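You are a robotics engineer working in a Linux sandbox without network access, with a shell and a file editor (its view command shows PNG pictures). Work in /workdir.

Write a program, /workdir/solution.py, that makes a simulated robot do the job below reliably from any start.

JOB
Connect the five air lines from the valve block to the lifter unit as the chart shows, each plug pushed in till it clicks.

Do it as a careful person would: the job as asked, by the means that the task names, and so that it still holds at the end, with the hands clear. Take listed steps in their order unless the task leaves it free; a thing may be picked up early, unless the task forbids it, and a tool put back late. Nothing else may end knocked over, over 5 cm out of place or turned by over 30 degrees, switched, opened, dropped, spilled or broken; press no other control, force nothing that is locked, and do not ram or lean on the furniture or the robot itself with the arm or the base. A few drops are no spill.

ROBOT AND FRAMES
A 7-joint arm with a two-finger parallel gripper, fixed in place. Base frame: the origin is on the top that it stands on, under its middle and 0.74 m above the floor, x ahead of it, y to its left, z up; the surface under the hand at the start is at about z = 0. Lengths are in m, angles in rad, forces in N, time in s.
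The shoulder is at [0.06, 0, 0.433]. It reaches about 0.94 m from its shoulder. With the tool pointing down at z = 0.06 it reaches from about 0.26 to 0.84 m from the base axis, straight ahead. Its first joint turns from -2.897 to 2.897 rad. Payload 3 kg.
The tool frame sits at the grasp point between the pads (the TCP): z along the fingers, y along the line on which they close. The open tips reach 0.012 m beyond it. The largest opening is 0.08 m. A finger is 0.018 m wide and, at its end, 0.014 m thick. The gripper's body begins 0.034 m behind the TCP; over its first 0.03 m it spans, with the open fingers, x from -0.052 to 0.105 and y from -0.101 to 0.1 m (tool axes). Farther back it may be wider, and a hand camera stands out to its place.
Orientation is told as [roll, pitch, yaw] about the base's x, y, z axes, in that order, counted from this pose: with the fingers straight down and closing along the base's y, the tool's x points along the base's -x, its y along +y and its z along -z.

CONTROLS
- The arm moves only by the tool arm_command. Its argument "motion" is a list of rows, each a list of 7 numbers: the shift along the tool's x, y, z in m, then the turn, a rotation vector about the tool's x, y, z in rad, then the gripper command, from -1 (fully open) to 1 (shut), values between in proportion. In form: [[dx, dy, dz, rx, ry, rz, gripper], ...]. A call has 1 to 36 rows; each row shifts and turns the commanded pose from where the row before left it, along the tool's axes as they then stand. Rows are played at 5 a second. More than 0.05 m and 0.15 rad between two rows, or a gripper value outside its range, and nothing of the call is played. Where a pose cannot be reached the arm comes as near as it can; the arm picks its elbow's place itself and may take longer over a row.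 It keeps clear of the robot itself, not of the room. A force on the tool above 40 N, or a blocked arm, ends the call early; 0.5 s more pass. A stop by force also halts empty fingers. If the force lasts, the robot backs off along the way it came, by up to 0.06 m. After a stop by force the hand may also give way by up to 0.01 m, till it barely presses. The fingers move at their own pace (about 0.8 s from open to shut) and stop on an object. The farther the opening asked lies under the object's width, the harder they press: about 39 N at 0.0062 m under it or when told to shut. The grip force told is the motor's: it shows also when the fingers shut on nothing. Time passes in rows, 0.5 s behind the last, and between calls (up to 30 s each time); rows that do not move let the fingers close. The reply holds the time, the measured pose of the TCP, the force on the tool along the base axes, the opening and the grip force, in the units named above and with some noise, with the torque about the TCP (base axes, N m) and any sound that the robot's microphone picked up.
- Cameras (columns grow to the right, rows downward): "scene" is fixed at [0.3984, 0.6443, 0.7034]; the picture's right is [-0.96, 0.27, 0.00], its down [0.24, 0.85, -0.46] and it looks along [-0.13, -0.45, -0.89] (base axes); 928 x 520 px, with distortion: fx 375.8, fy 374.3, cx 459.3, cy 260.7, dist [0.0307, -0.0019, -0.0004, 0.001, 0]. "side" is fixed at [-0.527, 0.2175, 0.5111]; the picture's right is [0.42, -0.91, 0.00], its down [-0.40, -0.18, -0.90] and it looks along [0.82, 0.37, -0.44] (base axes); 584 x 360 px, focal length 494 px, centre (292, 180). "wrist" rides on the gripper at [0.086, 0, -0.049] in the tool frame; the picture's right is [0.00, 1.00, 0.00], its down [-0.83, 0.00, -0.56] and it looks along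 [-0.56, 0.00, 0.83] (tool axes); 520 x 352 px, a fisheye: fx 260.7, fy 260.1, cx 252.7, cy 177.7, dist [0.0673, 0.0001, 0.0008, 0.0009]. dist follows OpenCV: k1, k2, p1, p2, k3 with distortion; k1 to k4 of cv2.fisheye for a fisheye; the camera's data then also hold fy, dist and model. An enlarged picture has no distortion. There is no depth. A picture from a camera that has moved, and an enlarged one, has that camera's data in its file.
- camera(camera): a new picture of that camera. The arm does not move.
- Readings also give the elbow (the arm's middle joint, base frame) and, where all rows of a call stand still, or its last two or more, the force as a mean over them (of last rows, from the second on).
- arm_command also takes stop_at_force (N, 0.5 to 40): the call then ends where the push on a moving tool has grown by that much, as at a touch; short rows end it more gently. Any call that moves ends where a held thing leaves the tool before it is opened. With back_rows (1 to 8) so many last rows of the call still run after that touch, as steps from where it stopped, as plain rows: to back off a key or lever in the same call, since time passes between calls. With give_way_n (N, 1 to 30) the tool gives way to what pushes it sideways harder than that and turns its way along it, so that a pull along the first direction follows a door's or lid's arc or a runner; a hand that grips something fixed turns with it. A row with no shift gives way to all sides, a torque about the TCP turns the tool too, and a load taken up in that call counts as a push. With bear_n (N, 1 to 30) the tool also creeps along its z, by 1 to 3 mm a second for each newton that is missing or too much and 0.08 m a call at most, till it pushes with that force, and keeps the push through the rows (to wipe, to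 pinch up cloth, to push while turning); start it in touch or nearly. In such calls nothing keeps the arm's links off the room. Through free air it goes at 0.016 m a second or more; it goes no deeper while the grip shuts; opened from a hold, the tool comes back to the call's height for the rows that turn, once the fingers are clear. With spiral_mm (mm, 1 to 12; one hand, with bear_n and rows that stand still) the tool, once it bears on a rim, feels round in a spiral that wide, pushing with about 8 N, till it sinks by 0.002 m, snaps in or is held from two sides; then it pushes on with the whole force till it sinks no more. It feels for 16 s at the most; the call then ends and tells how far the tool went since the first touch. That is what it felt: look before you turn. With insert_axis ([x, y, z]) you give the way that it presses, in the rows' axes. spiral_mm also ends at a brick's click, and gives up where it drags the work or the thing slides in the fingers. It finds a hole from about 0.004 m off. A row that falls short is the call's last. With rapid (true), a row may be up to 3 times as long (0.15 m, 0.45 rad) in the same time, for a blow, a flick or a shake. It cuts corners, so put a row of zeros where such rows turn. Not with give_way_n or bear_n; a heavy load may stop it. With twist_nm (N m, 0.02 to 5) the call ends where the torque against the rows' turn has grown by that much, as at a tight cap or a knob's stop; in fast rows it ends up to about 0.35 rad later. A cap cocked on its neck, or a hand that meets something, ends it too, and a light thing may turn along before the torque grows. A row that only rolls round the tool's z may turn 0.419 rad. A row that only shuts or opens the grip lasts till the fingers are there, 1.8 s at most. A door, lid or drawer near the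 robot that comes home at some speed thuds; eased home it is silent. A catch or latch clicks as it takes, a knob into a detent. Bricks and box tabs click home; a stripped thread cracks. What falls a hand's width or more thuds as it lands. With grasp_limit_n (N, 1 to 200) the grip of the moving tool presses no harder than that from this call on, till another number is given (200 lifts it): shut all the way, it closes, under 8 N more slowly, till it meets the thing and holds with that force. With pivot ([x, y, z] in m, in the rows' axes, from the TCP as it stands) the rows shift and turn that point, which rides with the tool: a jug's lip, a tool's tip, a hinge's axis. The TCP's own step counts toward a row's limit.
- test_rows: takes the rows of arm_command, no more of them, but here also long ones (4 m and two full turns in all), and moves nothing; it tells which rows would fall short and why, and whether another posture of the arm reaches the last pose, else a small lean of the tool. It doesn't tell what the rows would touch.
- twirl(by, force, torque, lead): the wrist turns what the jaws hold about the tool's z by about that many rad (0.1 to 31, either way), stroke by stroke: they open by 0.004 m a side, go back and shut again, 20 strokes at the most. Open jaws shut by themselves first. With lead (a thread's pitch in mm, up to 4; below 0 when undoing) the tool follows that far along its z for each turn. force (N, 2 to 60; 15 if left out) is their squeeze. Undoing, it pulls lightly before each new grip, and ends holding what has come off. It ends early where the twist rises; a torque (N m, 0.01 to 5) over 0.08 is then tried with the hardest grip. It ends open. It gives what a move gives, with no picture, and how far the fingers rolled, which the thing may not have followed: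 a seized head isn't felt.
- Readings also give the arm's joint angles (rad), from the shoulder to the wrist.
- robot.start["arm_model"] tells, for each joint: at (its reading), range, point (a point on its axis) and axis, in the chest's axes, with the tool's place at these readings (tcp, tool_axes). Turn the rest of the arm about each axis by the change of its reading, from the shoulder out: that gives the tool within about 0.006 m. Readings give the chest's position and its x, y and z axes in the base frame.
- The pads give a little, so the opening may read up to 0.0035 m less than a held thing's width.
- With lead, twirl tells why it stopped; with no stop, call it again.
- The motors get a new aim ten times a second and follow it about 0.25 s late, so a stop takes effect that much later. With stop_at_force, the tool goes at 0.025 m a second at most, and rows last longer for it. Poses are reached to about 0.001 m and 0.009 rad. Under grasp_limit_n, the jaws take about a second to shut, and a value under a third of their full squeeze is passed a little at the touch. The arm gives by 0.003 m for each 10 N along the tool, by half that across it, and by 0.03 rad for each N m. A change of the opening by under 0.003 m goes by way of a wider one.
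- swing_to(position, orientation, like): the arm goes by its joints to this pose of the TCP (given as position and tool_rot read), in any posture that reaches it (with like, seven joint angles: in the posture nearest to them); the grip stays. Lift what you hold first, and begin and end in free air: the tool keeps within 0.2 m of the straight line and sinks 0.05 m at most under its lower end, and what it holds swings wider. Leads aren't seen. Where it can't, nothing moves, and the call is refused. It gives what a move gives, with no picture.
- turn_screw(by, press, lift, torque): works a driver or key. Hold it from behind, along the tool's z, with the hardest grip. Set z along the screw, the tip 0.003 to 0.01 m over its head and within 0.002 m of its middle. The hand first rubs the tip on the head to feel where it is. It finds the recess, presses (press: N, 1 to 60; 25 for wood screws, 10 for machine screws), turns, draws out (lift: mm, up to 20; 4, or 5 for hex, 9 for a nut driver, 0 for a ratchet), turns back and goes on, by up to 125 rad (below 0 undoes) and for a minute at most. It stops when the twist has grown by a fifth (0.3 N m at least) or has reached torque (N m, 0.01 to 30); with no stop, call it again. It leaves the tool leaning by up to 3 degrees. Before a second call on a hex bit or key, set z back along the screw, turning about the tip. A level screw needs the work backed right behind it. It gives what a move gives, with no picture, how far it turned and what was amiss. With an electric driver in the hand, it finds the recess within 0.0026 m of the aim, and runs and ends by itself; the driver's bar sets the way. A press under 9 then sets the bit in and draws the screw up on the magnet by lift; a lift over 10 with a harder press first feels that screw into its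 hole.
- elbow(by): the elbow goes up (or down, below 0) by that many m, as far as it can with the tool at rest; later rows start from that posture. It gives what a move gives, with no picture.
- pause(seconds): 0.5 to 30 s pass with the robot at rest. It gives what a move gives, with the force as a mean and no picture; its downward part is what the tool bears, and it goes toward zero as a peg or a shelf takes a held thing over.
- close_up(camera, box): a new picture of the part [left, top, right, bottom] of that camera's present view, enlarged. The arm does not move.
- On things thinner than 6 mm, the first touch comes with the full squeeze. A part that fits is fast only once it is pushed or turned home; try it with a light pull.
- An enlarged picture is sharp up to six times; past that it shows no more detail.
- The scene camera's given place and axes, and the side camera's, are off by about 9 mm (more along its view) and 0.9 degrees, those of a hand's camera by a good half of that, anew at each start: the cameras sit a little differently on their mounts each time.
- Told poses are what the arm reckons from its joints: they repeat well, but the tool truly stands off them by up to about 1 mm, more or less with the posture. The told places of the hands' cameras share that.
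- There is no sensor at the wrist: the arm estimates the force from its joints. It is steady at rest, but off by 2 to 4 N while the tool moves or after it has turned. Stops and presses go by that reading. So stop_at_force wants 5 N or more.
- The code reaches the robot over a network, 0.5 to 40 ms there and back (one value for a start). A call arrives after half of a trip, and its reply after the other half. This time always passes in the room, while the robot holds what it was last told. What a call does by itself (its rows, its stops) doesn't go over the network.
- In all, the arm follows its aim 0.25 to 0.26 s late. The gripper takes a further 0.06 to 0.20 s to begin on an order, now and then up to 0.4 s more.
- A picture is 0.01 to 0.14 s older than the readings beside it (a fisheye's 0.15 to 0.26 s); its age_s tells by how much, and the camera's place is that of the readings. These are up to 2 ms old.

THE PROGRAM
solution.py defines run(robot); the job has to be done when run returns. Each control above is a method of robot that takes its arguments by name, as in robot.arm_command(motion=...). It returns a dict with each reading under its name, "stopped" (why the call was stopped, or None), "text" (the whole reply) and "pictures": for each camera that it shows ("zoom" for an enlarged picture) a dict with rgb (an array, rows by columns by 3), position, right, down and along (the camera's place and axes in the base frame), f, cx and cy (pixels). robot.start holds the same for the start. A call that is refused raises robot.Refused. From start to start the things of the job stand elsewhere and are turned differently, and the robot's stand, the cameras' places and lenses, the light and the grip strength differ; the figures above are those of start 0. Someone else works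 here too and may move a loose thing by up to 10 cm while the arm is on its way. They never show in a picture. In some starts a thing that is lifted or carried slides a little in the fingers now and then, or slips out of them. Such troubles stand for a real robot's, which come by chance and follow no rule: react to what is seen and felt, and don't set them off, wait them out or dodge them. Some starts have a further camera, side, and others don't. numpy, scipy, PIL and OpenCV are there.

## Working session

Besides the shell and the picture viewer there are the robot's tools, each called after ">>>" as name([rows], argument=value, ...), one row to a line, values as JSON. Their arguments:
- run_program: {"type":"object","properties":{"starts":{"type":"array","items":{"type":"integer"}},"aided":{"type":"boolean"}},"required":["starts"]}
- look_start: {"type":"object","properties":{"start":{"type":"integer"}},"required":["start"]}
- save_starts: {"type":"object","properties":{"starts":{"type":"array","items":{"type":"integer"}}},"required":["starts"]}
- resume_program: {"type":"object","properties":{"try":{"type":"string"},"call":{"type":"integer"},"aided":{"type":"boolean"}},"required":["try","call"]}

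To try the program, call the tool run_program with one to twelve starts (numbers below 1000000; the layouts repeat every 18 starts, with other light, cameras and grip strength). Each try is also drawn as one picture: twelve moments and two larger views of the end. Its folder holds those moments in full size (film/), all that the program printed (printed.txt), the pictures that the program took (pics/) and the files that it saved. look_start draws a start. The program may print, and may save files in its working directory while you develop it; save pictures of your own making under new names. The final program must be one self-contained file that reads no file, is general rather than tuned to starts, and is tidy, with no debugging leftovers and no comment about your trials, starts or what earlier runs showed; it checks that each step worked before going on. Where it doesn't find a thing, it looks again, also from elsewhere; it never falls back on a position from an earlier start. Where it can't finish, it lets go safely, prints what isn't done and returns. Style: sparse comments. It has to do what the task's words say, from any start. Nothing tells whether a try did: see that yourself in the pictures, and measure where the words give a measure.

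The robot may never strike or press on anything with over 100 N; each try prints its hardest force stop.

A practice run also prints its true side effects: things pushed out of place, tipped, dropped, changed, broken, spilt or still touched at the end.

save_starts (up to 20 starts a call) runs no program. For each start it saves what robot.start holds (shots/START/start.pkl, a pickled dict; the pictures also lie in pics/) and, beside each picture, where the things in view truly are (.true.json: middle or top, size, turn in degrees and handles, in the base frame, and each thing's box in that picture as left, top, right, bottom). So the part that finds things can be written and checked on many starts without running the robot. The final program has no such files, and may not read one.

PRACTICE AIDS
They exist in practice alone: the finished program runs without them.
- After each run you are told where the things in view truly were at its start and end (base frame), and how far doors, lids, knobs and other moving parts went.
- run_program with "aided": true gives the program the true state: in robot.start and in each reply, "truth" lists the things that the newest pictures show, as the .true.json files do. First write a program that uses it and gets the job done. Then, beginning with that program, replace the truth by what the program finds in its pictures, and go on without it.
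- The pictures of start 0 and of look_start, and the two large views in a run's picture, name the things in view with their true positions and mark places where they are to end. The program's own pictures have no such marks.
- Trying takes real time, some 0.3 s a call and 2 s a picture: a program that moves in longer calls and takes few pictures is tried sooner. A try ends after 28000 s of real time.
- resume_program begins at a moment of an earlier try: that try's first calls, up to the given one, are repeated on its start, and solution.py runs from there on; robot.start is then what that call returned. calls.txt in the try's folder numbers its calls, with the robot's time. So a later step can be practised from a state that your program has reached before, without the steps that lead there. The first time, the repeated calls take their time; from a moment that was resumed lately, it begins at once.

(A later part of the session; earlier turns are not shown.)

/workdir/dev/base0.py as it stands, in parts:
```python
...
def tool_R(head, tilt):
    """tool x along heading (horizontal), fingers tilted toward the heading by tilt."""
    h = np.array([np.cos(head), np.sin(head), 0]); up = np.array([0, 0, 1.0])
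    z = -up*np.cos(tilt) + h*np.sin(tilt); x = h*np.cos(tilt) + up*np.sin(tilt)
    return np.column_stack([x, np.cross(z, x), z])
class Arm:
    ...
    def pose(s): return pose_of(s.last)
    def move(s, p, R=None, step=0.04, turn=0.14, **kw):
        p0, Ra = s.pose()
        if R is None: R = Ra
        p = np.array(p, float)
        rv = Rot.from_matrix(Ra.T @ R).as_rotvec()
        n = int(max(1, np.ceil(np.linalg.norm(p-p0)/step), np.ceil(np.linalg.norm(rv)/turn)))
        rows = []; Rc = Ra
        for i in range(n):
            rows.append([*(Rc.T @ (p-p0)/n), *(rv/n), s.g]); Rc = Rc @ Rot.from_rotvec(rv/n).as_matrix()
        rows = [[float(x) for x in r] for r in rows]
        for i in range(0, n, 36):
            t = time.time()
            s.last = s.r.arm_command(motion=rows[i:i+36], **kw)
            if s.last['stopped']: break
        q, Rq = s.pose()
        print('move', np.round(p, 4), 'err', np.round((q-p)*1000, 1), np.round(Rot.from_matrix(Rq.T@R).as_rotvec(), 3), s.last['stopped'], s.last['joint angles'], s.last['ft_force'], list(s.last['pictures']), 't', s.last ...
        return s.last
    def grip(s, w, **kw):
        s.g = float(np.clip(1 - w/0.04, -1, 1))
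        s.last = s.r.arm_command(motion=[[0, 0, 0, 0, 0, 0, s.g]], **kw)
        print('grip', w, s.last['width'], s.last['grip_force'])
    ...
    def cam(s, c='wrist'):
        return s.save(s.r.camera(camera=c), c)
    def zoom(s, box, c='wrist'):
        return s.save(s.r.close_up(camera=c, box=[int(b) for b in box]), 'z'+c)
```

```bash
cd /workdir; ls -R runs | head -70; cat runs/002_start7/calls.txt | cut -c1-200; cat > dev/mont.py <<'EOF'
import sys,pickle,cv2,numpy as np,glob,os
def load(f):
    if f.endswith('.pkl'):
        d=pickle.load(open(f,'rb')); p=list(d['pictures'].values())[0]; return p['rgb'][:,:,::-1].copy()
    return cv2.imread(f)
def mont(fs,out,cols=3,w=620,h=440,names=None):
    ims=[]
    for i,f in enumerate(fs):
        im=load(f) if isinstance(f,str) else f
        s=min(w/im.shape[1],h/im.shape[0]); im=cv2.resize(im,None,fx=s,fy=s,interpolation=cv2.INTER_AREA if s<1 else cv2.INTER_CUBIC)
        c=np.zeros((h,w,3),np.uint8); c[:im.shape[0],:im.shape[1]]=im[:h,:w]
        cv2.putText(c,names[i] if names else (os.path.basename(f) if isinstance(f,str) else str(i)),(4,14),0,0.45,(0,255,255),1); ims.append(c)
    while len(ims)%cols: ims.append(np.zeros((h,w,3),np.uint8))
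    cv2.imwrite(out,np.vstack([np.hstack(ims[i:i+cols]) for i in range(0,len(ims),cols)]))
if __name__=='__main__':
    mont(sys.argv[5:],sys.argv[1],int(sys.argv[2]),int(sys.argv[3]),int(sys.argv[4]))
EOF
python3 dev/mont.py v/m.png 4 520 400 $(find runs/002_start7 -name '*.pkl' | sort)
```

```text
runs:
002_start7

runs/002_start7:
00_zscene.pkl
01_wrist.pkl
02_side.pkl
03_wrist.pkl
04_zwrist.pkl
05_zwrist.pkl
06_side.pkl
07_scene.pkl
08_wrist.pkl
09_side.pkl
10_scene.pkl
11_wrist.pkl
12_side.pkl
13_scene.pkl
calls.txt
film
film.png
pics
printed.txt
solution.py

runs/002_start7/film:
00_0s.png
01_0s.png
02_4s.png
03_4s.png
04_10s.png
05_10s.png
06_10s.png
07_10s.png
08_12s.png
09_12s.png
10_12s.png
11_12s.png

runs/002_start7/pics:
000_scene.json
000_scene.png
000_side.json
000_side.png
000_wrist.json
000_wrist.png
001_zoom.json
001_zoom.png
003_wrist.json
003_wrist.png
004_side.json
004_side.png
006_wrist.json
006_wrist.png
007_zoom.json
007_zoom.png
008_zoom.json
008_zoom.png
009_side.json
009_side.png
010_scene.json
010_scene.png
014_wrist.json
014_wrist.png
015_side.json
015_side.png
016_scene.json
016_scene.png
018_wrist.json
018_wrist.png
1 0.1 s close_up
2 2.6 s arm_command
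3 2.7 s camera
4 2.7 s camera
5 4.2 s arm_command
6 4.2 s camera
7 4.3 s close_up
8 4.3 s close_up
9 4.4 s camera
10 4.4 s camera
11 7.0 s arm_command
12 10.3 s arm_command
13 10.3 s camera
14 10.4 s camera
15 10.4 s camera
16 11.8 s arm_command
17 11.8 s camera
18 11.8 s camera
19 11.9 s camera
```

View /workdir/v/m.png

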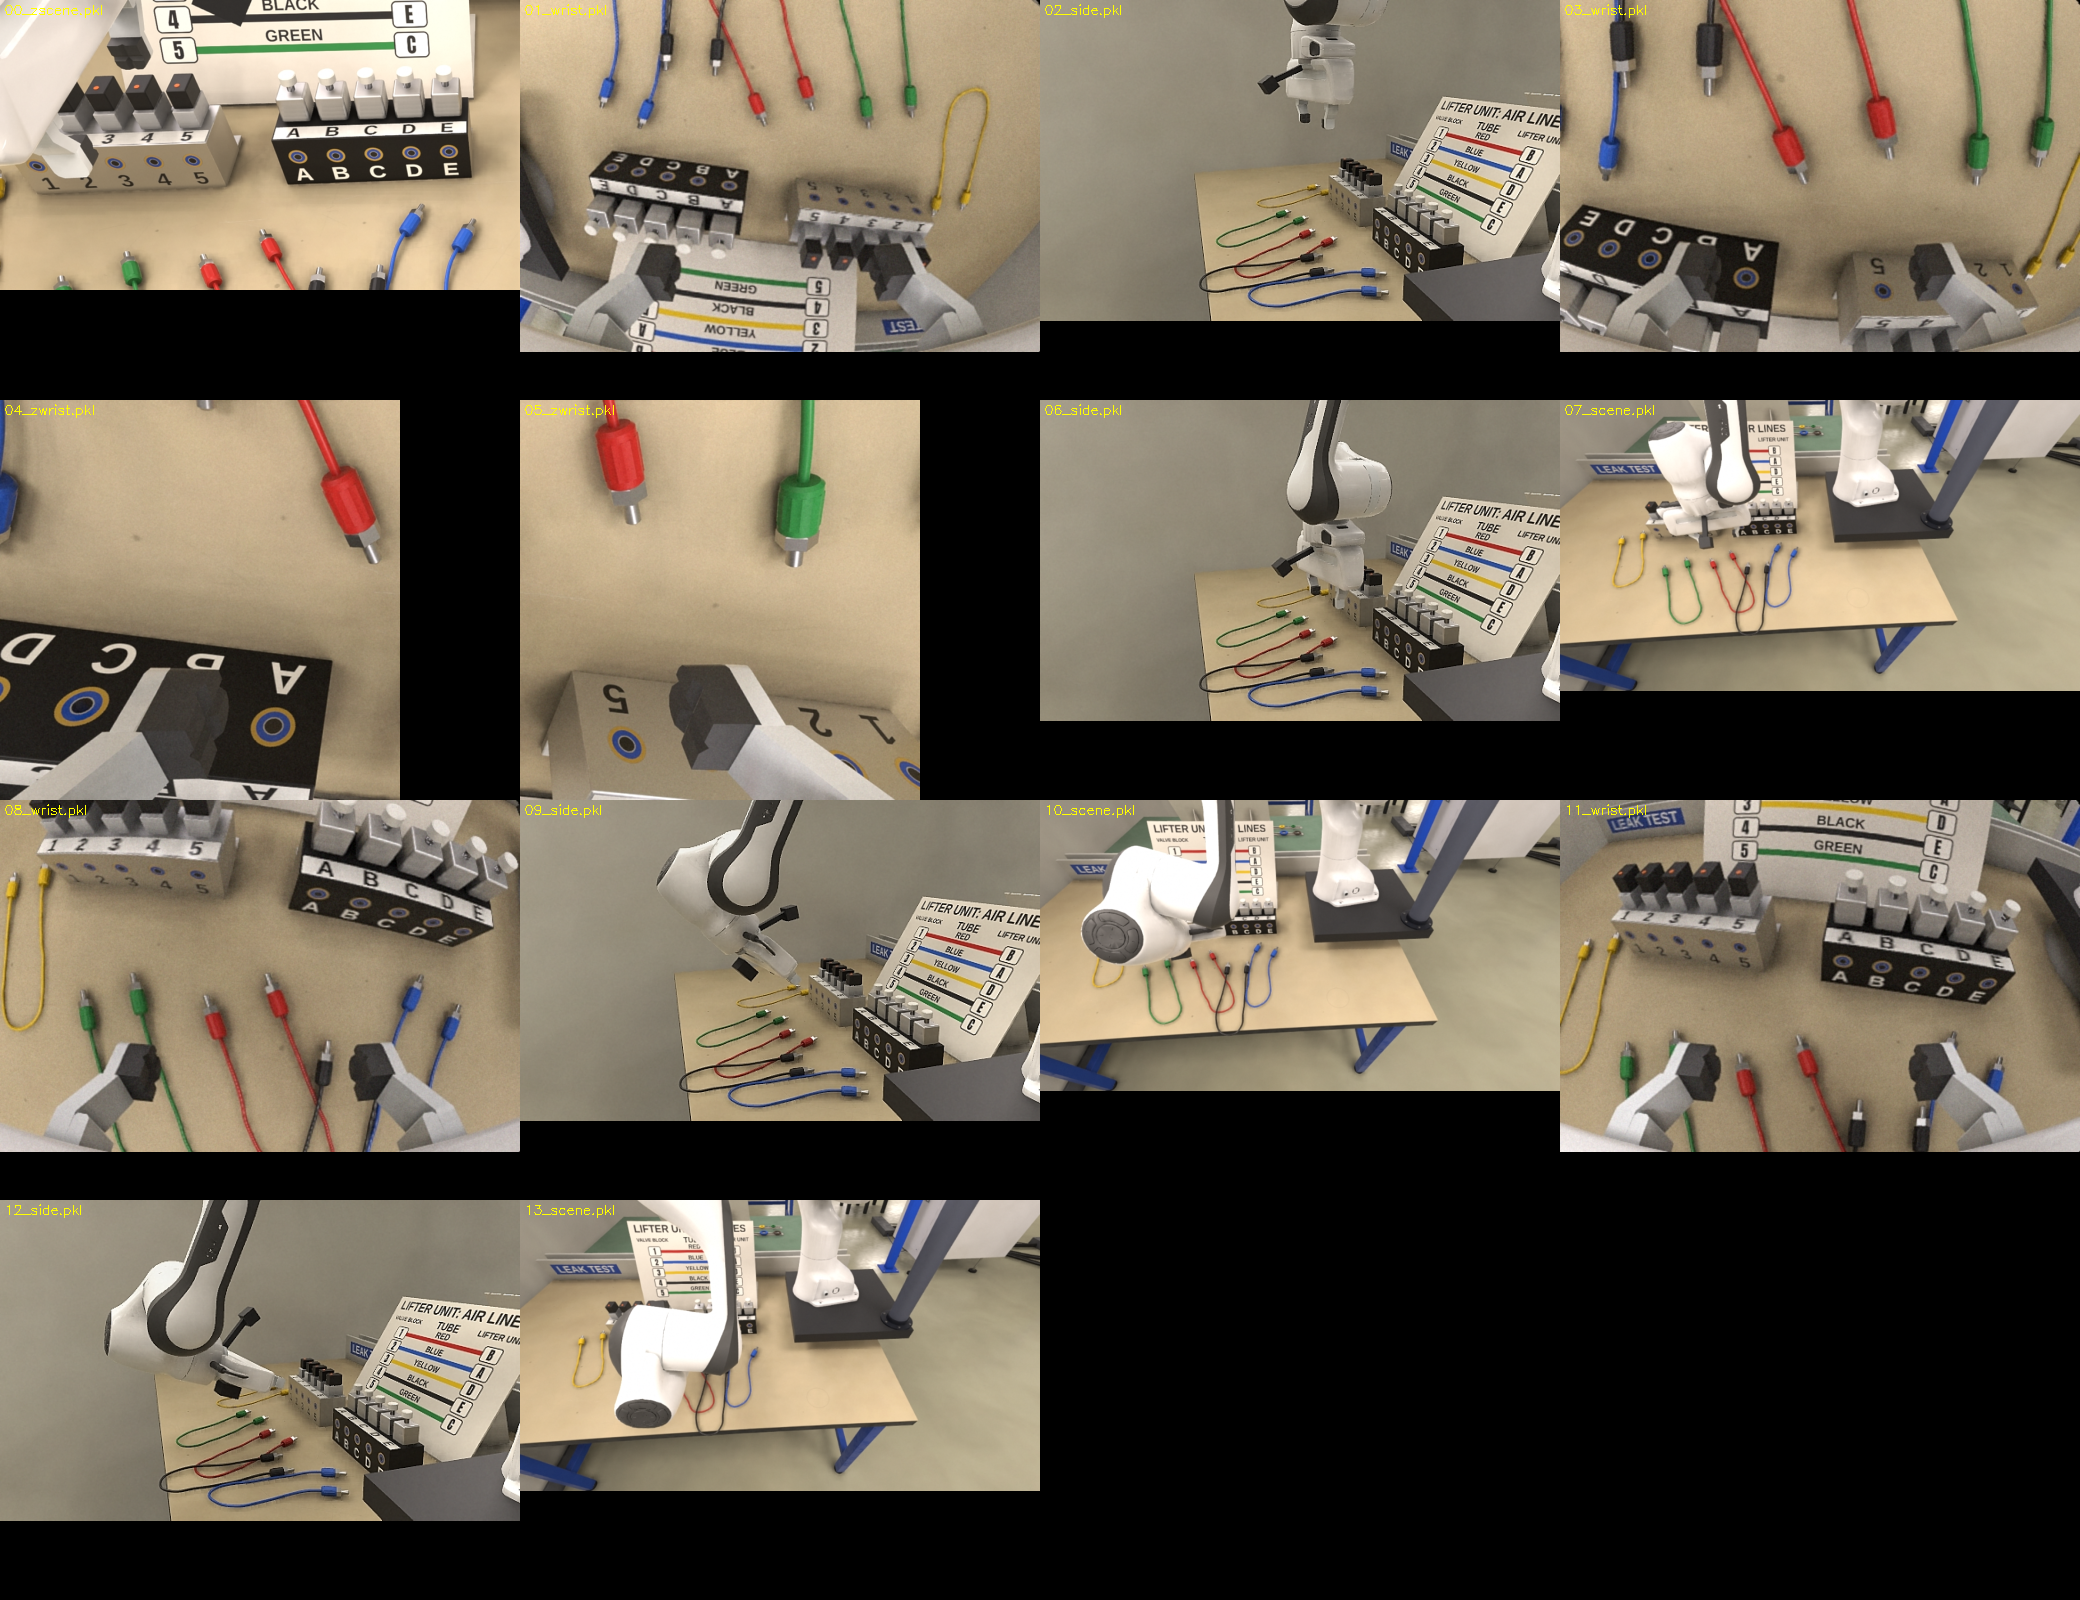

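```bash
cd /workdir; cat dev/base0.py > solution.py; cat >> solution.py <<'EOF'
def run(robot):
    a = Arm(robot)
    a.zoom([90,230,180,320]); a.zoom([340,230,430,320])
    a.move([0.48,0.25,0.15], tool_R(np.radians(270), np.radians(70)))
    a.zoom([0,60,260,220]); a.zoom([230,60,490,220])
    a.move([0.40,0.13,0.08], tool_R(np.radians(270), np.radians(70)))
    a.cam(); a.zoom([130,100,390,246])
    a.move([0.66,0.16,0.08], tool_R(np.radians(280), np.radians(70)))
    a.cam(); a.zoom([130,100,390,246])
    a.move([0.45,0.3,0.15], tool_R(np.radians(260), np.radians(0)))
    a.move([0.15,0.40,0.27], tool_R(np.radians(262), np.radians(0)))
    a.cam('side')
    a.move([0.15,0.40,0.2], tool_R(np.radians(200), np.radians(0)))
    a.cam('side')
EOF
```

```text
(no output)
```

>>> run_program(starts=[7])

```text
start 7: the program ran to its end; ended at 16 s after 16 calls; force stops 0; side effects: none; picture: runs/003_start7/film.png
truly, at the start (base frame, m): red air line middle [0.436, 0.312, 0.003]; red plug middle [0.52, 0.225, 0.008], turned -150.0 degrees; red plug middle [0.468, 0.196, 0.008], turned -150.0 degrees; blue air line middle [0.315, 0.294, 0.003]; blue plug middle [0.323, 0.169, 0.008], turned 156.0 degrees; blue plug middle [0.268, 0.193, 0.008], turned 156.0 degrees; yellow air line middle [0.769, 0.212, 0.003]; yellow plug middle [0.837, 0.113, 0.008], turned -160.0 degrees; yellow plug middle [0.781, 0.093, 0.008], turned -160.0 degrees; black air line middle [0.382, 0.366, 0.004]; black plug middle [0.411, 0.25, 0.007], turned -179.0 degrees; black plug middle [0.353, 0.25, 0.008], turned 180.0 degrees; green air line middle [0.57, 0.335, 0.003]; green plug middle [0.651, 0.246, 0.008], turned -153.0 degrees; green plug middle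 [0.597, 0.218, 0.008], turned -153.0 degrees
truly, at the end (base frame, m): red air line middle [0.436, 0.312, 0.003]; red plug middle [0.52, 0.225, 0.008], turned -150.0 degrees; red plug middle [0.468, 0.196, 0.008], turned -150.0 degrees; blue air line middle [0.315, 0.294, 0.003]; blue plug middle [0.323, 0.169, 0.008], turned 156.0 degrees; blue plug middle [0.268, 0.193, 0.008], turned 156.0 degrees; yellow air line middle [0.769, 0.212, 0.003]; yellow plug middle [0.837, 0.113, 0.008], turned -160.0 degrees; yellow plug middle [0.781, 0.093, 0.008], turned -160.0 degrees; black air line middle [0.382, 0.366, 0.004]; black plug middle [0.411, 0.25, 0.007], turned -179.0 degrees; black plug middle [0.353, 0.25, 0.008], turned 180.0 degrees; green air line middle [0.57, 0.335, 0.003]; green plug middle [0.651, 0.246, 0.008], turned -153.0 degrees; green plug middle [0.597, 0.218, 0.008], turned -153.0 degrees
move [0.48 0.25 0.15] err [0.1 0.3 0.8] [-0.    -0.     0.001] None [0.798, 0.859, 0.028, 1.712, -0.712, 1.665, -0.368] [1.1, -1.1, 1.0] [] t 3.5 1.27
move [0.4  0.13 0.08] err [-0.2 -0.7 -1.3] [-0.001 -0.    -0.002] None [0.733, 0.806, 0.0, 2.143, -0.798, 1.354, -0.145] [1.5, -1.9, 0.4] [] t 5.1 0.6
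move [0.66 0.16 0.08] err [-0.2 -0.6  0. ] [ 0.004 -0.001  0.003] None [0.641, 1.162, -0.127, 1.372, -0.965, 1.431, -0.609] [2.1, -0.7, 2.2] [] t 7.2 0.76
move [0.45 0.3  0.15] err [ 0.1 -0.5  0.2] [-0.007 -0.002  0.005] None [0.253, 0.429, 0.344, 2.391, -0.421, 0.368, -0.44] [-0.9, -1.7, 1.7] [] t 9.9 1.0
move [0.15 0.4  0.27] err [0.7 0.1 0.9] [ 0.005  0.005 -0.   ] None [0.564, -0.166, 0.817, 2.686, 0.236, 0.578, -0.255] [0.7, -1.0, 0.6] [] t 13.0 1.05
move [0.15 0.4  0.2 ] err [-0.3 -0.9 -0.5] [-0.005 -0.    -0.003] None [0.518, 0.145, 0.773, 2.686, -0.29, 0.37, 1.211] [-0.2, -1.8, 0.2] [] t 16.0 1.33
```

```bash
cd /workdir; python3 dev/mont.py v/m.png 3 660 420 $(find runs/003_start7 -name '*.pkl' | sort); python3 -c "
import pickle,glob
for f in sorted(glob.glob('runs/003_start7/*.pkl')):
    d=pickle.load(open(f,'rb')); p=list(d['pictures'].values())[0]; print(f,list(d),p['rgb'].shape,p['f'],p['cx'],p['cy'],p['position'])
"
```

```text
runs/003_start7/00_zwrist.pkl ['stopped', 'text', '4.16 times; it has an f, cx and cy of its own', 'pictures'] (520, 520, 3) 1084.0 831.8 -217.4 [0.3674 0.3307 0.3526]
runs/003_start7/01_zwrist.pkl ['stopped', 'text', '3.92 times; it has an f, cx and cy of its own', 'pictures'] (520, 520, 3) 1021.9 -356.8 -199.9 [0.3674 0.3307 0.3527]
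runs/003_start7/02_zwrist.pkl ['stopped', 'text', '1.38 times; it has an f, cx and cy of its own', 'pictures'] (520, 520, 3) 360.5 509.1 338.8 [0.4817 0.2671 0.2482]
runs/003_start7/03_zwrist.pkl ['stopped', 'text', '1.47 times; it has an f, cx and cy of its own', 'pictures'] (520, 520, 3) 382.1 35.0 339.7 [0.4816 0.2671 0.2482]
runs/003_start7/04_wrist.pkl ['stopped', 'text', 'taken', 'pictures'] (352, 520, 3) 260.7 252.7 177.7 [0.4016 0.146  0.1766]
runs/003_start7/05_zwrist.pkl ['stopped', 'text', '1.82 times; it has an f, cx and cy of its own', 'pictures'] (520, 520, 3) 473.8 243.1 269.7 [0.4015 0.1459 0.1767]
runs/003_start7/06_wrist.pkl ['stopped', 'text', 'taken', 'pictures'] (352, 520, 3) 260.7 252.7 177.7 [0.6589 0.176  0.1775]
runs/003_start7/07_zwrist.pkl ['stopped', 'text', '1.82 times; it has an f, cx and cy of its own', 'pictures'] (520, 520, 3) 473.8 243.1 269.7 [0.6589 0.1761 0.1775]
runs/003_start7/08_side.pkl ['stopped', 'text', 'taken', 'pictures'] (360, 584, 3) 468.1 292.0 180.0 [-0.2551  0.4549  0.3426]
runs/003_start7/09_side.pkl ['stopped', 'text', 'taken', 'pictures'] (360, 584, 3) 468.1 292.0 180.0 [-0.2551  0.4549  0.3426]
```

View /workdir/v/m.png

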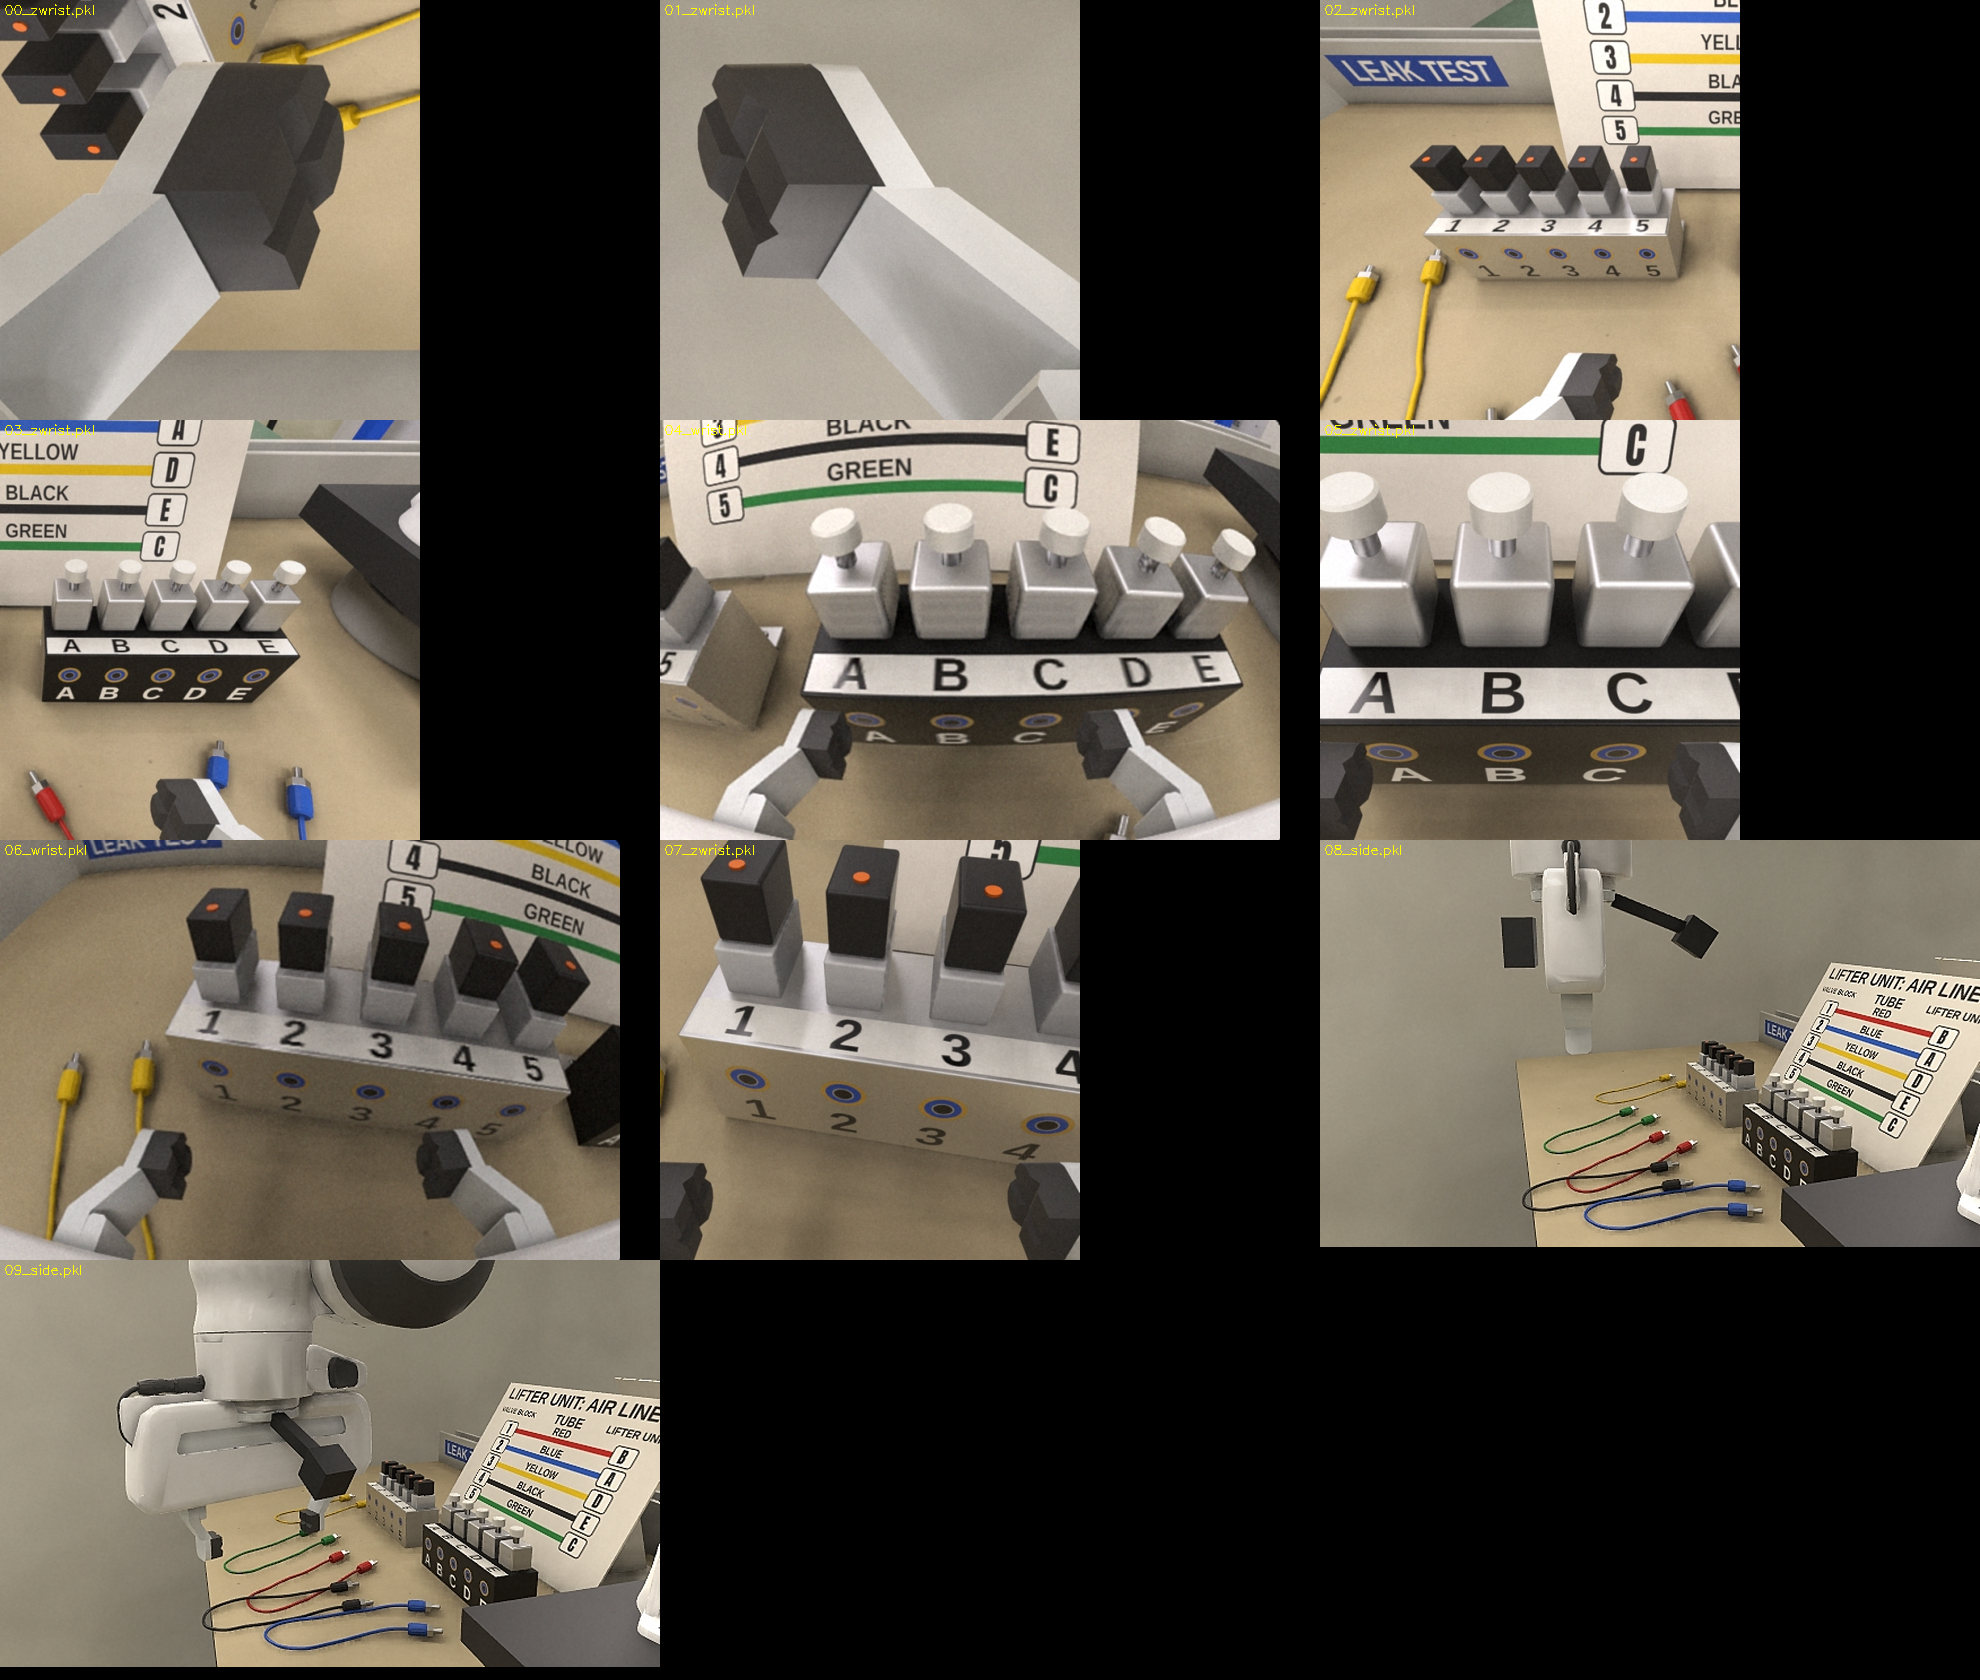

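```bash
cd /workdir; cat > dev/cam0.py <<'EOF'
import numpy as np, cv2, pickle
def L(f):
    return list(pickle.load(open(f,'rb'))['pictures'].values())[0]
def ray(p,u,v):
    K=np.array([[p['f'],0,p['cx']],[0,p.get('fy',p['f']),p['cy']],[0,0,1]])
    pt=np.array([[[u,v]]],float)
    if p.get('model')=='fisheye': x,y=cv2.fisheye.undistortPoints(pt,K,np.array(p['dist']))[0,0]
    elif p.get('model')=='radial': x,y=cv2.undistortPoints(pt,K,np.array(p['dist']))[0,0]
    else: x,y=(u-p['cx'])/p['f'],(v-p['cy'])/p['f']
    d=x*p['right']+y*p['down']+p['along']; return np.array(p['position']),d/np.linalg.norm(d)
def tri(rs):
    A=sum(np.eye(3)-np.outer(d,d) for o,d in rs); b=sum((np.eye(3)-np.outer(d,d))@o for o,d in rs)
    x=np.linalg.solve(A,b); return np.round(x,4),np.round([np.linalg.norm(np.cross(x-o,d))*1000 for o,d in rs],1)
EOF
cd dev; python3 -c "
from cam0 import *
r='../runs/003_start7/'
p2,p3,p5,p7,p8=[L(r+n) for n in ['02_zwrist.pkl','03_zwrist.pkl','05_zwrist.pkl','07_zwrist.pkl','08_side.pkl']]
s=520/420
def R(p,x,y,ox,oy): return ray(p,(x-ox)*s,(y-oy)*s)
for n,a,b in [('A',(70,675),(1390,752)),('B',(116,675),(1504,752)),('C',(162,675),(1617,752)),('labB',(121,646),(1502,693)),('edgeB',(121,655),(1502,720)),('capB',(130,566),(1500,493)),('cylB front top l',(103,603),(1451,587)),('cylB front bot l',(100,629),(1457,645))]:
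    print(n,tri([R(p3,*a,0,420),R(p5,*b,1320,420)]))
for n,a,b in [('1',(1468,253),(748,1079)),('2',(1513,253),(842,1093)),('3',(1558,254),(942,1109)),('4',(1602,254),(1047,1125)),('corner',(1424,234),(679,1037)),('led2',(1478,159),(861,877)),('led3',(1530,159),(993,890)),('front top2',(1478,170),(860,892))]:
    print(n,tri([R(p2,*a,1320,0),R(p7,*b,660,840)]))
import sys; from base0 import *
Rt=tool_R(np.radians(262),0); P=np.array([0.1507,0.4001,0.2709]); s=584/660
for n,(x,y) in dict(tip=(1579,1054),bodyl=(1545,990),bodyr=(1605,990),boxbl=(1504,968),boxtl=(1501,917),camb=(1703,958),camr=(1719,934),camt=(1694,914)).items():
    o,d=ray(p8,(x-1320)*s,(y-840)*s); t=((P-o)@Rt[:,1])/(d@Rt[:,1]); print(n,np.round(Rt.T@(o+t*d-P),3))
"

```

```text
A (array([0.4457, 0.1   , 0.0447]), array([0.1, 0.1]))
B (array([0.406 , 0.0996, 0.0439]), array([0.2, 0.2]))
C (array([0.3664, 0.0995, 0.0438]), array([0.4, 0.4]))
labB (array([0.4061, 0.0893, 0.0685]), array([0., 0.]))
edgeB (array([0.4063, 0.0967, 0.0654]), array([0.4, 0.4]))
capB (array([0.4057, 0.0564, 0.118 ]), array([0.4, 0.4]))
cylB front top l (array([0.4215, 0.0647, 0.0912]), array([0.3, 0.3]))
cylB front bot l (array([0.4214, 0.0729, 0.0717]), array([0.1, 0.1]))
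1 (array([0.7157, 0.1009, 0.048 ]), array([0.6, 0.6]))
2 (array([0.6775, 0.0994, 0.0461]), array([0.7, 0.7]))
3 (array([0.6378, 0.0992, 0.0447]), array([0.5, 0.5]))
4 (array([0.598 , 0.0992, 0.0447]), array([0.5, 0.5]))
corner (array([0.736 , 0.1004, 0.0709]), array([1.3, 1.3]))
led2 (array([0.6769, 0.0639, 0.1162]), array([1., 1.]))
led3 (array([0.6373, 0.0633, 0.1158]), array([1.1, 1.1]))
front top2 (array([0.676 , 0.071 , 0.1136]), array([0.8, 0.8]))
tip [-0.004 -0.     0.032]
bodyl [-0.028 -0.    -0.019]
bodyr [ 0.017 -0.    -0.018]
boxbl [-0.058 -0.    -0.036]
boxtl [-0.058 -0.    -0.073]
camb [ 0.094 -0.    -0.042]
camr [ 0.106 -0.    -0.061]
camt [ 0.086 -0.    -0.076]
```

```bash
cd /workdir; cat dev/base0.py > solution.py; cat >> solution.py <<'EOF'
def show(r,name):
    for t in r.get('truth',[]):
        if name in t['name']: print('   ',{k:v for k,v in t.items() if k not in('size','box')})
def run(robot):
    a = Arm(robot)
    T=np.radians(-10)
    h=np.radians(-63); d=np.array([np.cos(h),np.sin(h),0])
    c=np.array([0.597,0.218,0.0])-0.011*d
    a.g=1-0.03/0.04
    a.move(c+[0,0,0.1], tool_R(h+np.pi,T))
    show(a.cam(),'green')
    a.move(c+[0,0,0.03])
    a.cam()
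    a.move(c+[0,0,0.005],tool_R(h+np.pi,T),step=0.002,stop_at_force=6); print(a.last['text'])
    p,_=a.pose()
    a.move(c+[0,0,p[2]+0.0015],tool_R(h+np.pi,T))
    a.zoom([180,190,340,350])
    a.grip(0); print(a.last['text'])
    show(a.zoom([180,190,340,350]),'green')
    a.move(c+[0,0,0.06])
    show(a.zoom([180,190,340,350]),'green')
    a.move([0.558,0.0995+0.05,0.045-0.0075+p[2]+0.0015],tool_R(np.pi/2,T))
    show(a.cam(),'green')
    a.zoom([180,190,340,350])
    show(a.cam('side'),'green')
    a.zoom([250,130,450,290],'side')
EOF
```

```text
(no output)
```

>>> run_program(starts=[7], aided=true)

```text
start 7: the program ran to its end; ended at 10 s after 16 calls; force stops 0; side effects: al green plug1 is still touched; picture: runs/004_start7/film.png
truly, at the start (base frame, m): red air line middle [0.436, 0.312, 0.003]; red plug middle [0.52, 0.225, 0.008], turned -150.0 degrees; red plug middle [0.468, 0.196, 0.008], turned -150.0 degrees; blue air line middle [0.315, 0.294, 0.003]; blue plug middle [0.323, 0.169, 0.008], turned 156.0 degrees; blue plug middle [0.268, 0.193, 0.008], turned 156.0 degrees; yellow air line middle [0.769, 0.212, 0.003]; yellow plug middle [0.837, 0.113, 0.008], turned -160.0 degrees; yellow plug middle [0.781, 0.093, 0.008], turned -160.0 degrees; black air line middle [0.382, 0.366, 0.004]; black plug middle [0.411, 0.25, 0.007], turned -179.0 degrees; black plug middle [0.353, 0.25, 0.008], turned 180.0 degrees; green air line middle [0.57, 0.335, 0.003]; green plug middle [0.651, 0.246, 0.008], turned -153.0 degrees; green plug middle [0.597, 0.218, 0.008], turned -153.0 degrees
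truly, at the end (base frame, m): red air line middle [0.436, 0.312, 0.003]; red plug middle [0.52, 0.225, 0.008], turned -150.0 degrees; red plug middle [0.468, 0.196, 0.008], turned -150.0 degrees; blue air line middle [0.315, 0.294, 0.003]; blue plug middle [0.323, 0.169, 0.008], turned 156.0 degrees; blue plug middle [0.268, 0.193, 0.008], turned 156.0 degrees; yellow air line middle [0.769, 0.212, 0.003]; yellow plug middle [0.837, 0.113, 0.008], turned -160.0 degrees; yellow plug middle [0.781, 0.093, 0.008], turned -160.0 degrees; black air line middle [0.382, 0.366, 0.004]; black plug middle [0.411, 0.25, 0.007], turned -179.0 degrees; black plug middle [0.353, 0.25, 0.008], turned 180.0 degrees; green air line middle [0.552, 0.286, 0.014]; green plug middle [0.653, 0.247, 0.007], turned -153.0 degrees; green plug middle [0.558, 0.138, 0.046], turned -180.0 degrees; air line chart middle [0.471, -0.129, 0.133], turned 180.0 degrees
, 0.3, 1.616] [1.0, 1.6, -1.4] [] t 6.7 0.84
grip 0 0.0136 22.1
time: 7.7
position: [0.5917, 0.2277, 0.0148]
tool_rot: [0.0, -0.175, -1.103]
ft_force: [1.4, 0.8, -1.4]
mean force: [1.14, 1.03, -1.65]
moment: [-0.09, 0.0, 0.0]
width: 0.0136
grip_force: 22.1
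joint angles: [0.681, 0.925, -0.23, 1.944, 0.028, 0.298, 1.616]
elbow: [0.306, 0.1751, 0.5591]
joints allow a turn about the tool's z of: [1.047, -5.934]
chest position: [-0.0001, 0.0, 0.433]
chest axes: [[1.0, 0.0, 0.0], [0.0, 1.0, 0.0], [0.0, 0.0, 1.0]]
    {'name': 'green air line', 'centre': [0.57, 0.335, 0.003], 'corners': [[0.588, 0.235, 0.008], [0.642, 0.263, 0.008], [0.553, 0.41, 0.002], [0.513, 0.39, 0.002]], 'top_z': 0.008}
    {'name': 'green plug', 'centre': [0.651, 0.246, 0.008], 'yaw': -153.0, 'tilt': 90, 'foot_top_z': [0.0, 0.015]}
    {'name': 'green plug', 'centre': [0.596, 0.218, 0.008], 'yaw': -153.0, 'tilt': 90, 'foot_top_z': [0.0, 0.016]}
move [0.592  0.2278 0.06  ] err [ 0.2 -0.8  0.6] [-0.002  0.     0.   ] None [0.7, 0.808, -0.253, 2.011, 0.021, 0.353, 1.606] [0.7, 1.9, -1.9] [] t 8.7 1.07
    {'name': 'green air line', 'centre': [0.571, 0.333, 0.016], 'corners': [[0.588, 0.234, 0.053], [0.644, 0.264, 0.007], [0.555, 0.405, 0.002], [0.515, 0.388, 0.007]], 'top_z': 0.053}
    {'name': 'green plug', 'centre': [0.653, 0.247, 0.007], 'yaw': -153.0, 'tilt': 90, 'foot_top_z': [-0.002, 0.016]}
    {'name': 'green plug', 'centre': [0.597, 0.217, 0.053], 'yaw': -153.0, 'tilt': 90, 'foot_top_z': [0.045, 0.061]}
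move [0.558  0.1495 0.0528] err [ 0.  -0.1  0.3] [-0.002 -0.001  0.002] None [0.744, 0.777, -0.354, 2.166, 0.29, 0.326, 1.766] [-0.5, 0.5, -1.4] [] t 10.0 2.27
    {'name': 'green air line', 'centre': [0.552, 0.286, 0.015], 'corners': [[0.558, 0.157, 0.046], [0.644, 0.264, 0.007], [0.564, 0.35, 0.002], [0.489, 0.324, 0.006]], 'top_z': 0.046}
    {'name': 'green plug', 'centre': [0.653, 0.247, 0.007], 'yaw': -153.0, 'tilt': 90, 'foot_top_z': [-0.002, 0.016]}
    {'name': 'green plug', 'centre': [0.558, 0.138, 0.046], 'yaw': -180.0, 'tilt': 90, 'foot_top_z': [0.038, 0.054]}
    {'name': 'green air line', 'centre': [0.552, 0.286, 0.014], 'corners': [[0.558, 0.157, 0.046], [0.644, 0.264, 0.007], [0.564, 0.35, 0.002], [0.489, 0.324, 0.006]], 'top_z': 0.046}
    {'name': 'green plug', 'centre': [0.653, 0.247, 0.007], 'yaw': -153.0, 'tilt': 90, 'foot_top_z': [-0.002, 0.016]}
    {'name': 'green plug', 'centre': [0.558, 0.138, 0.046], 'yaw': -180.0, 'tilt': 90, 'foot_top_z': [0.038, 0.054]}
```

```bash
cd /workdir; python3 dev/mont.py v/m.png 3 560 420 $(find runs/004_start7 -name '*.pkl' | sort); cat runs/004_start7/calls.txt
```

```text
1 2.1 s arm_command
2 2.2 s camera
3 3.1 s arm_command
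4 3.2 s camera
5 6.0 s arm_command
6 6.7 s arm_command
7 6.7 s close_up
8 7.7 s arm_command
9 7.7 s close_up
10 8.7 s arm_command
11 8.7 s close_up
12 10.0 s arm_command
13 10.1 s camera
14 10.1 s close_up
15 10.1 s camera
16 10.2 s close_up
```

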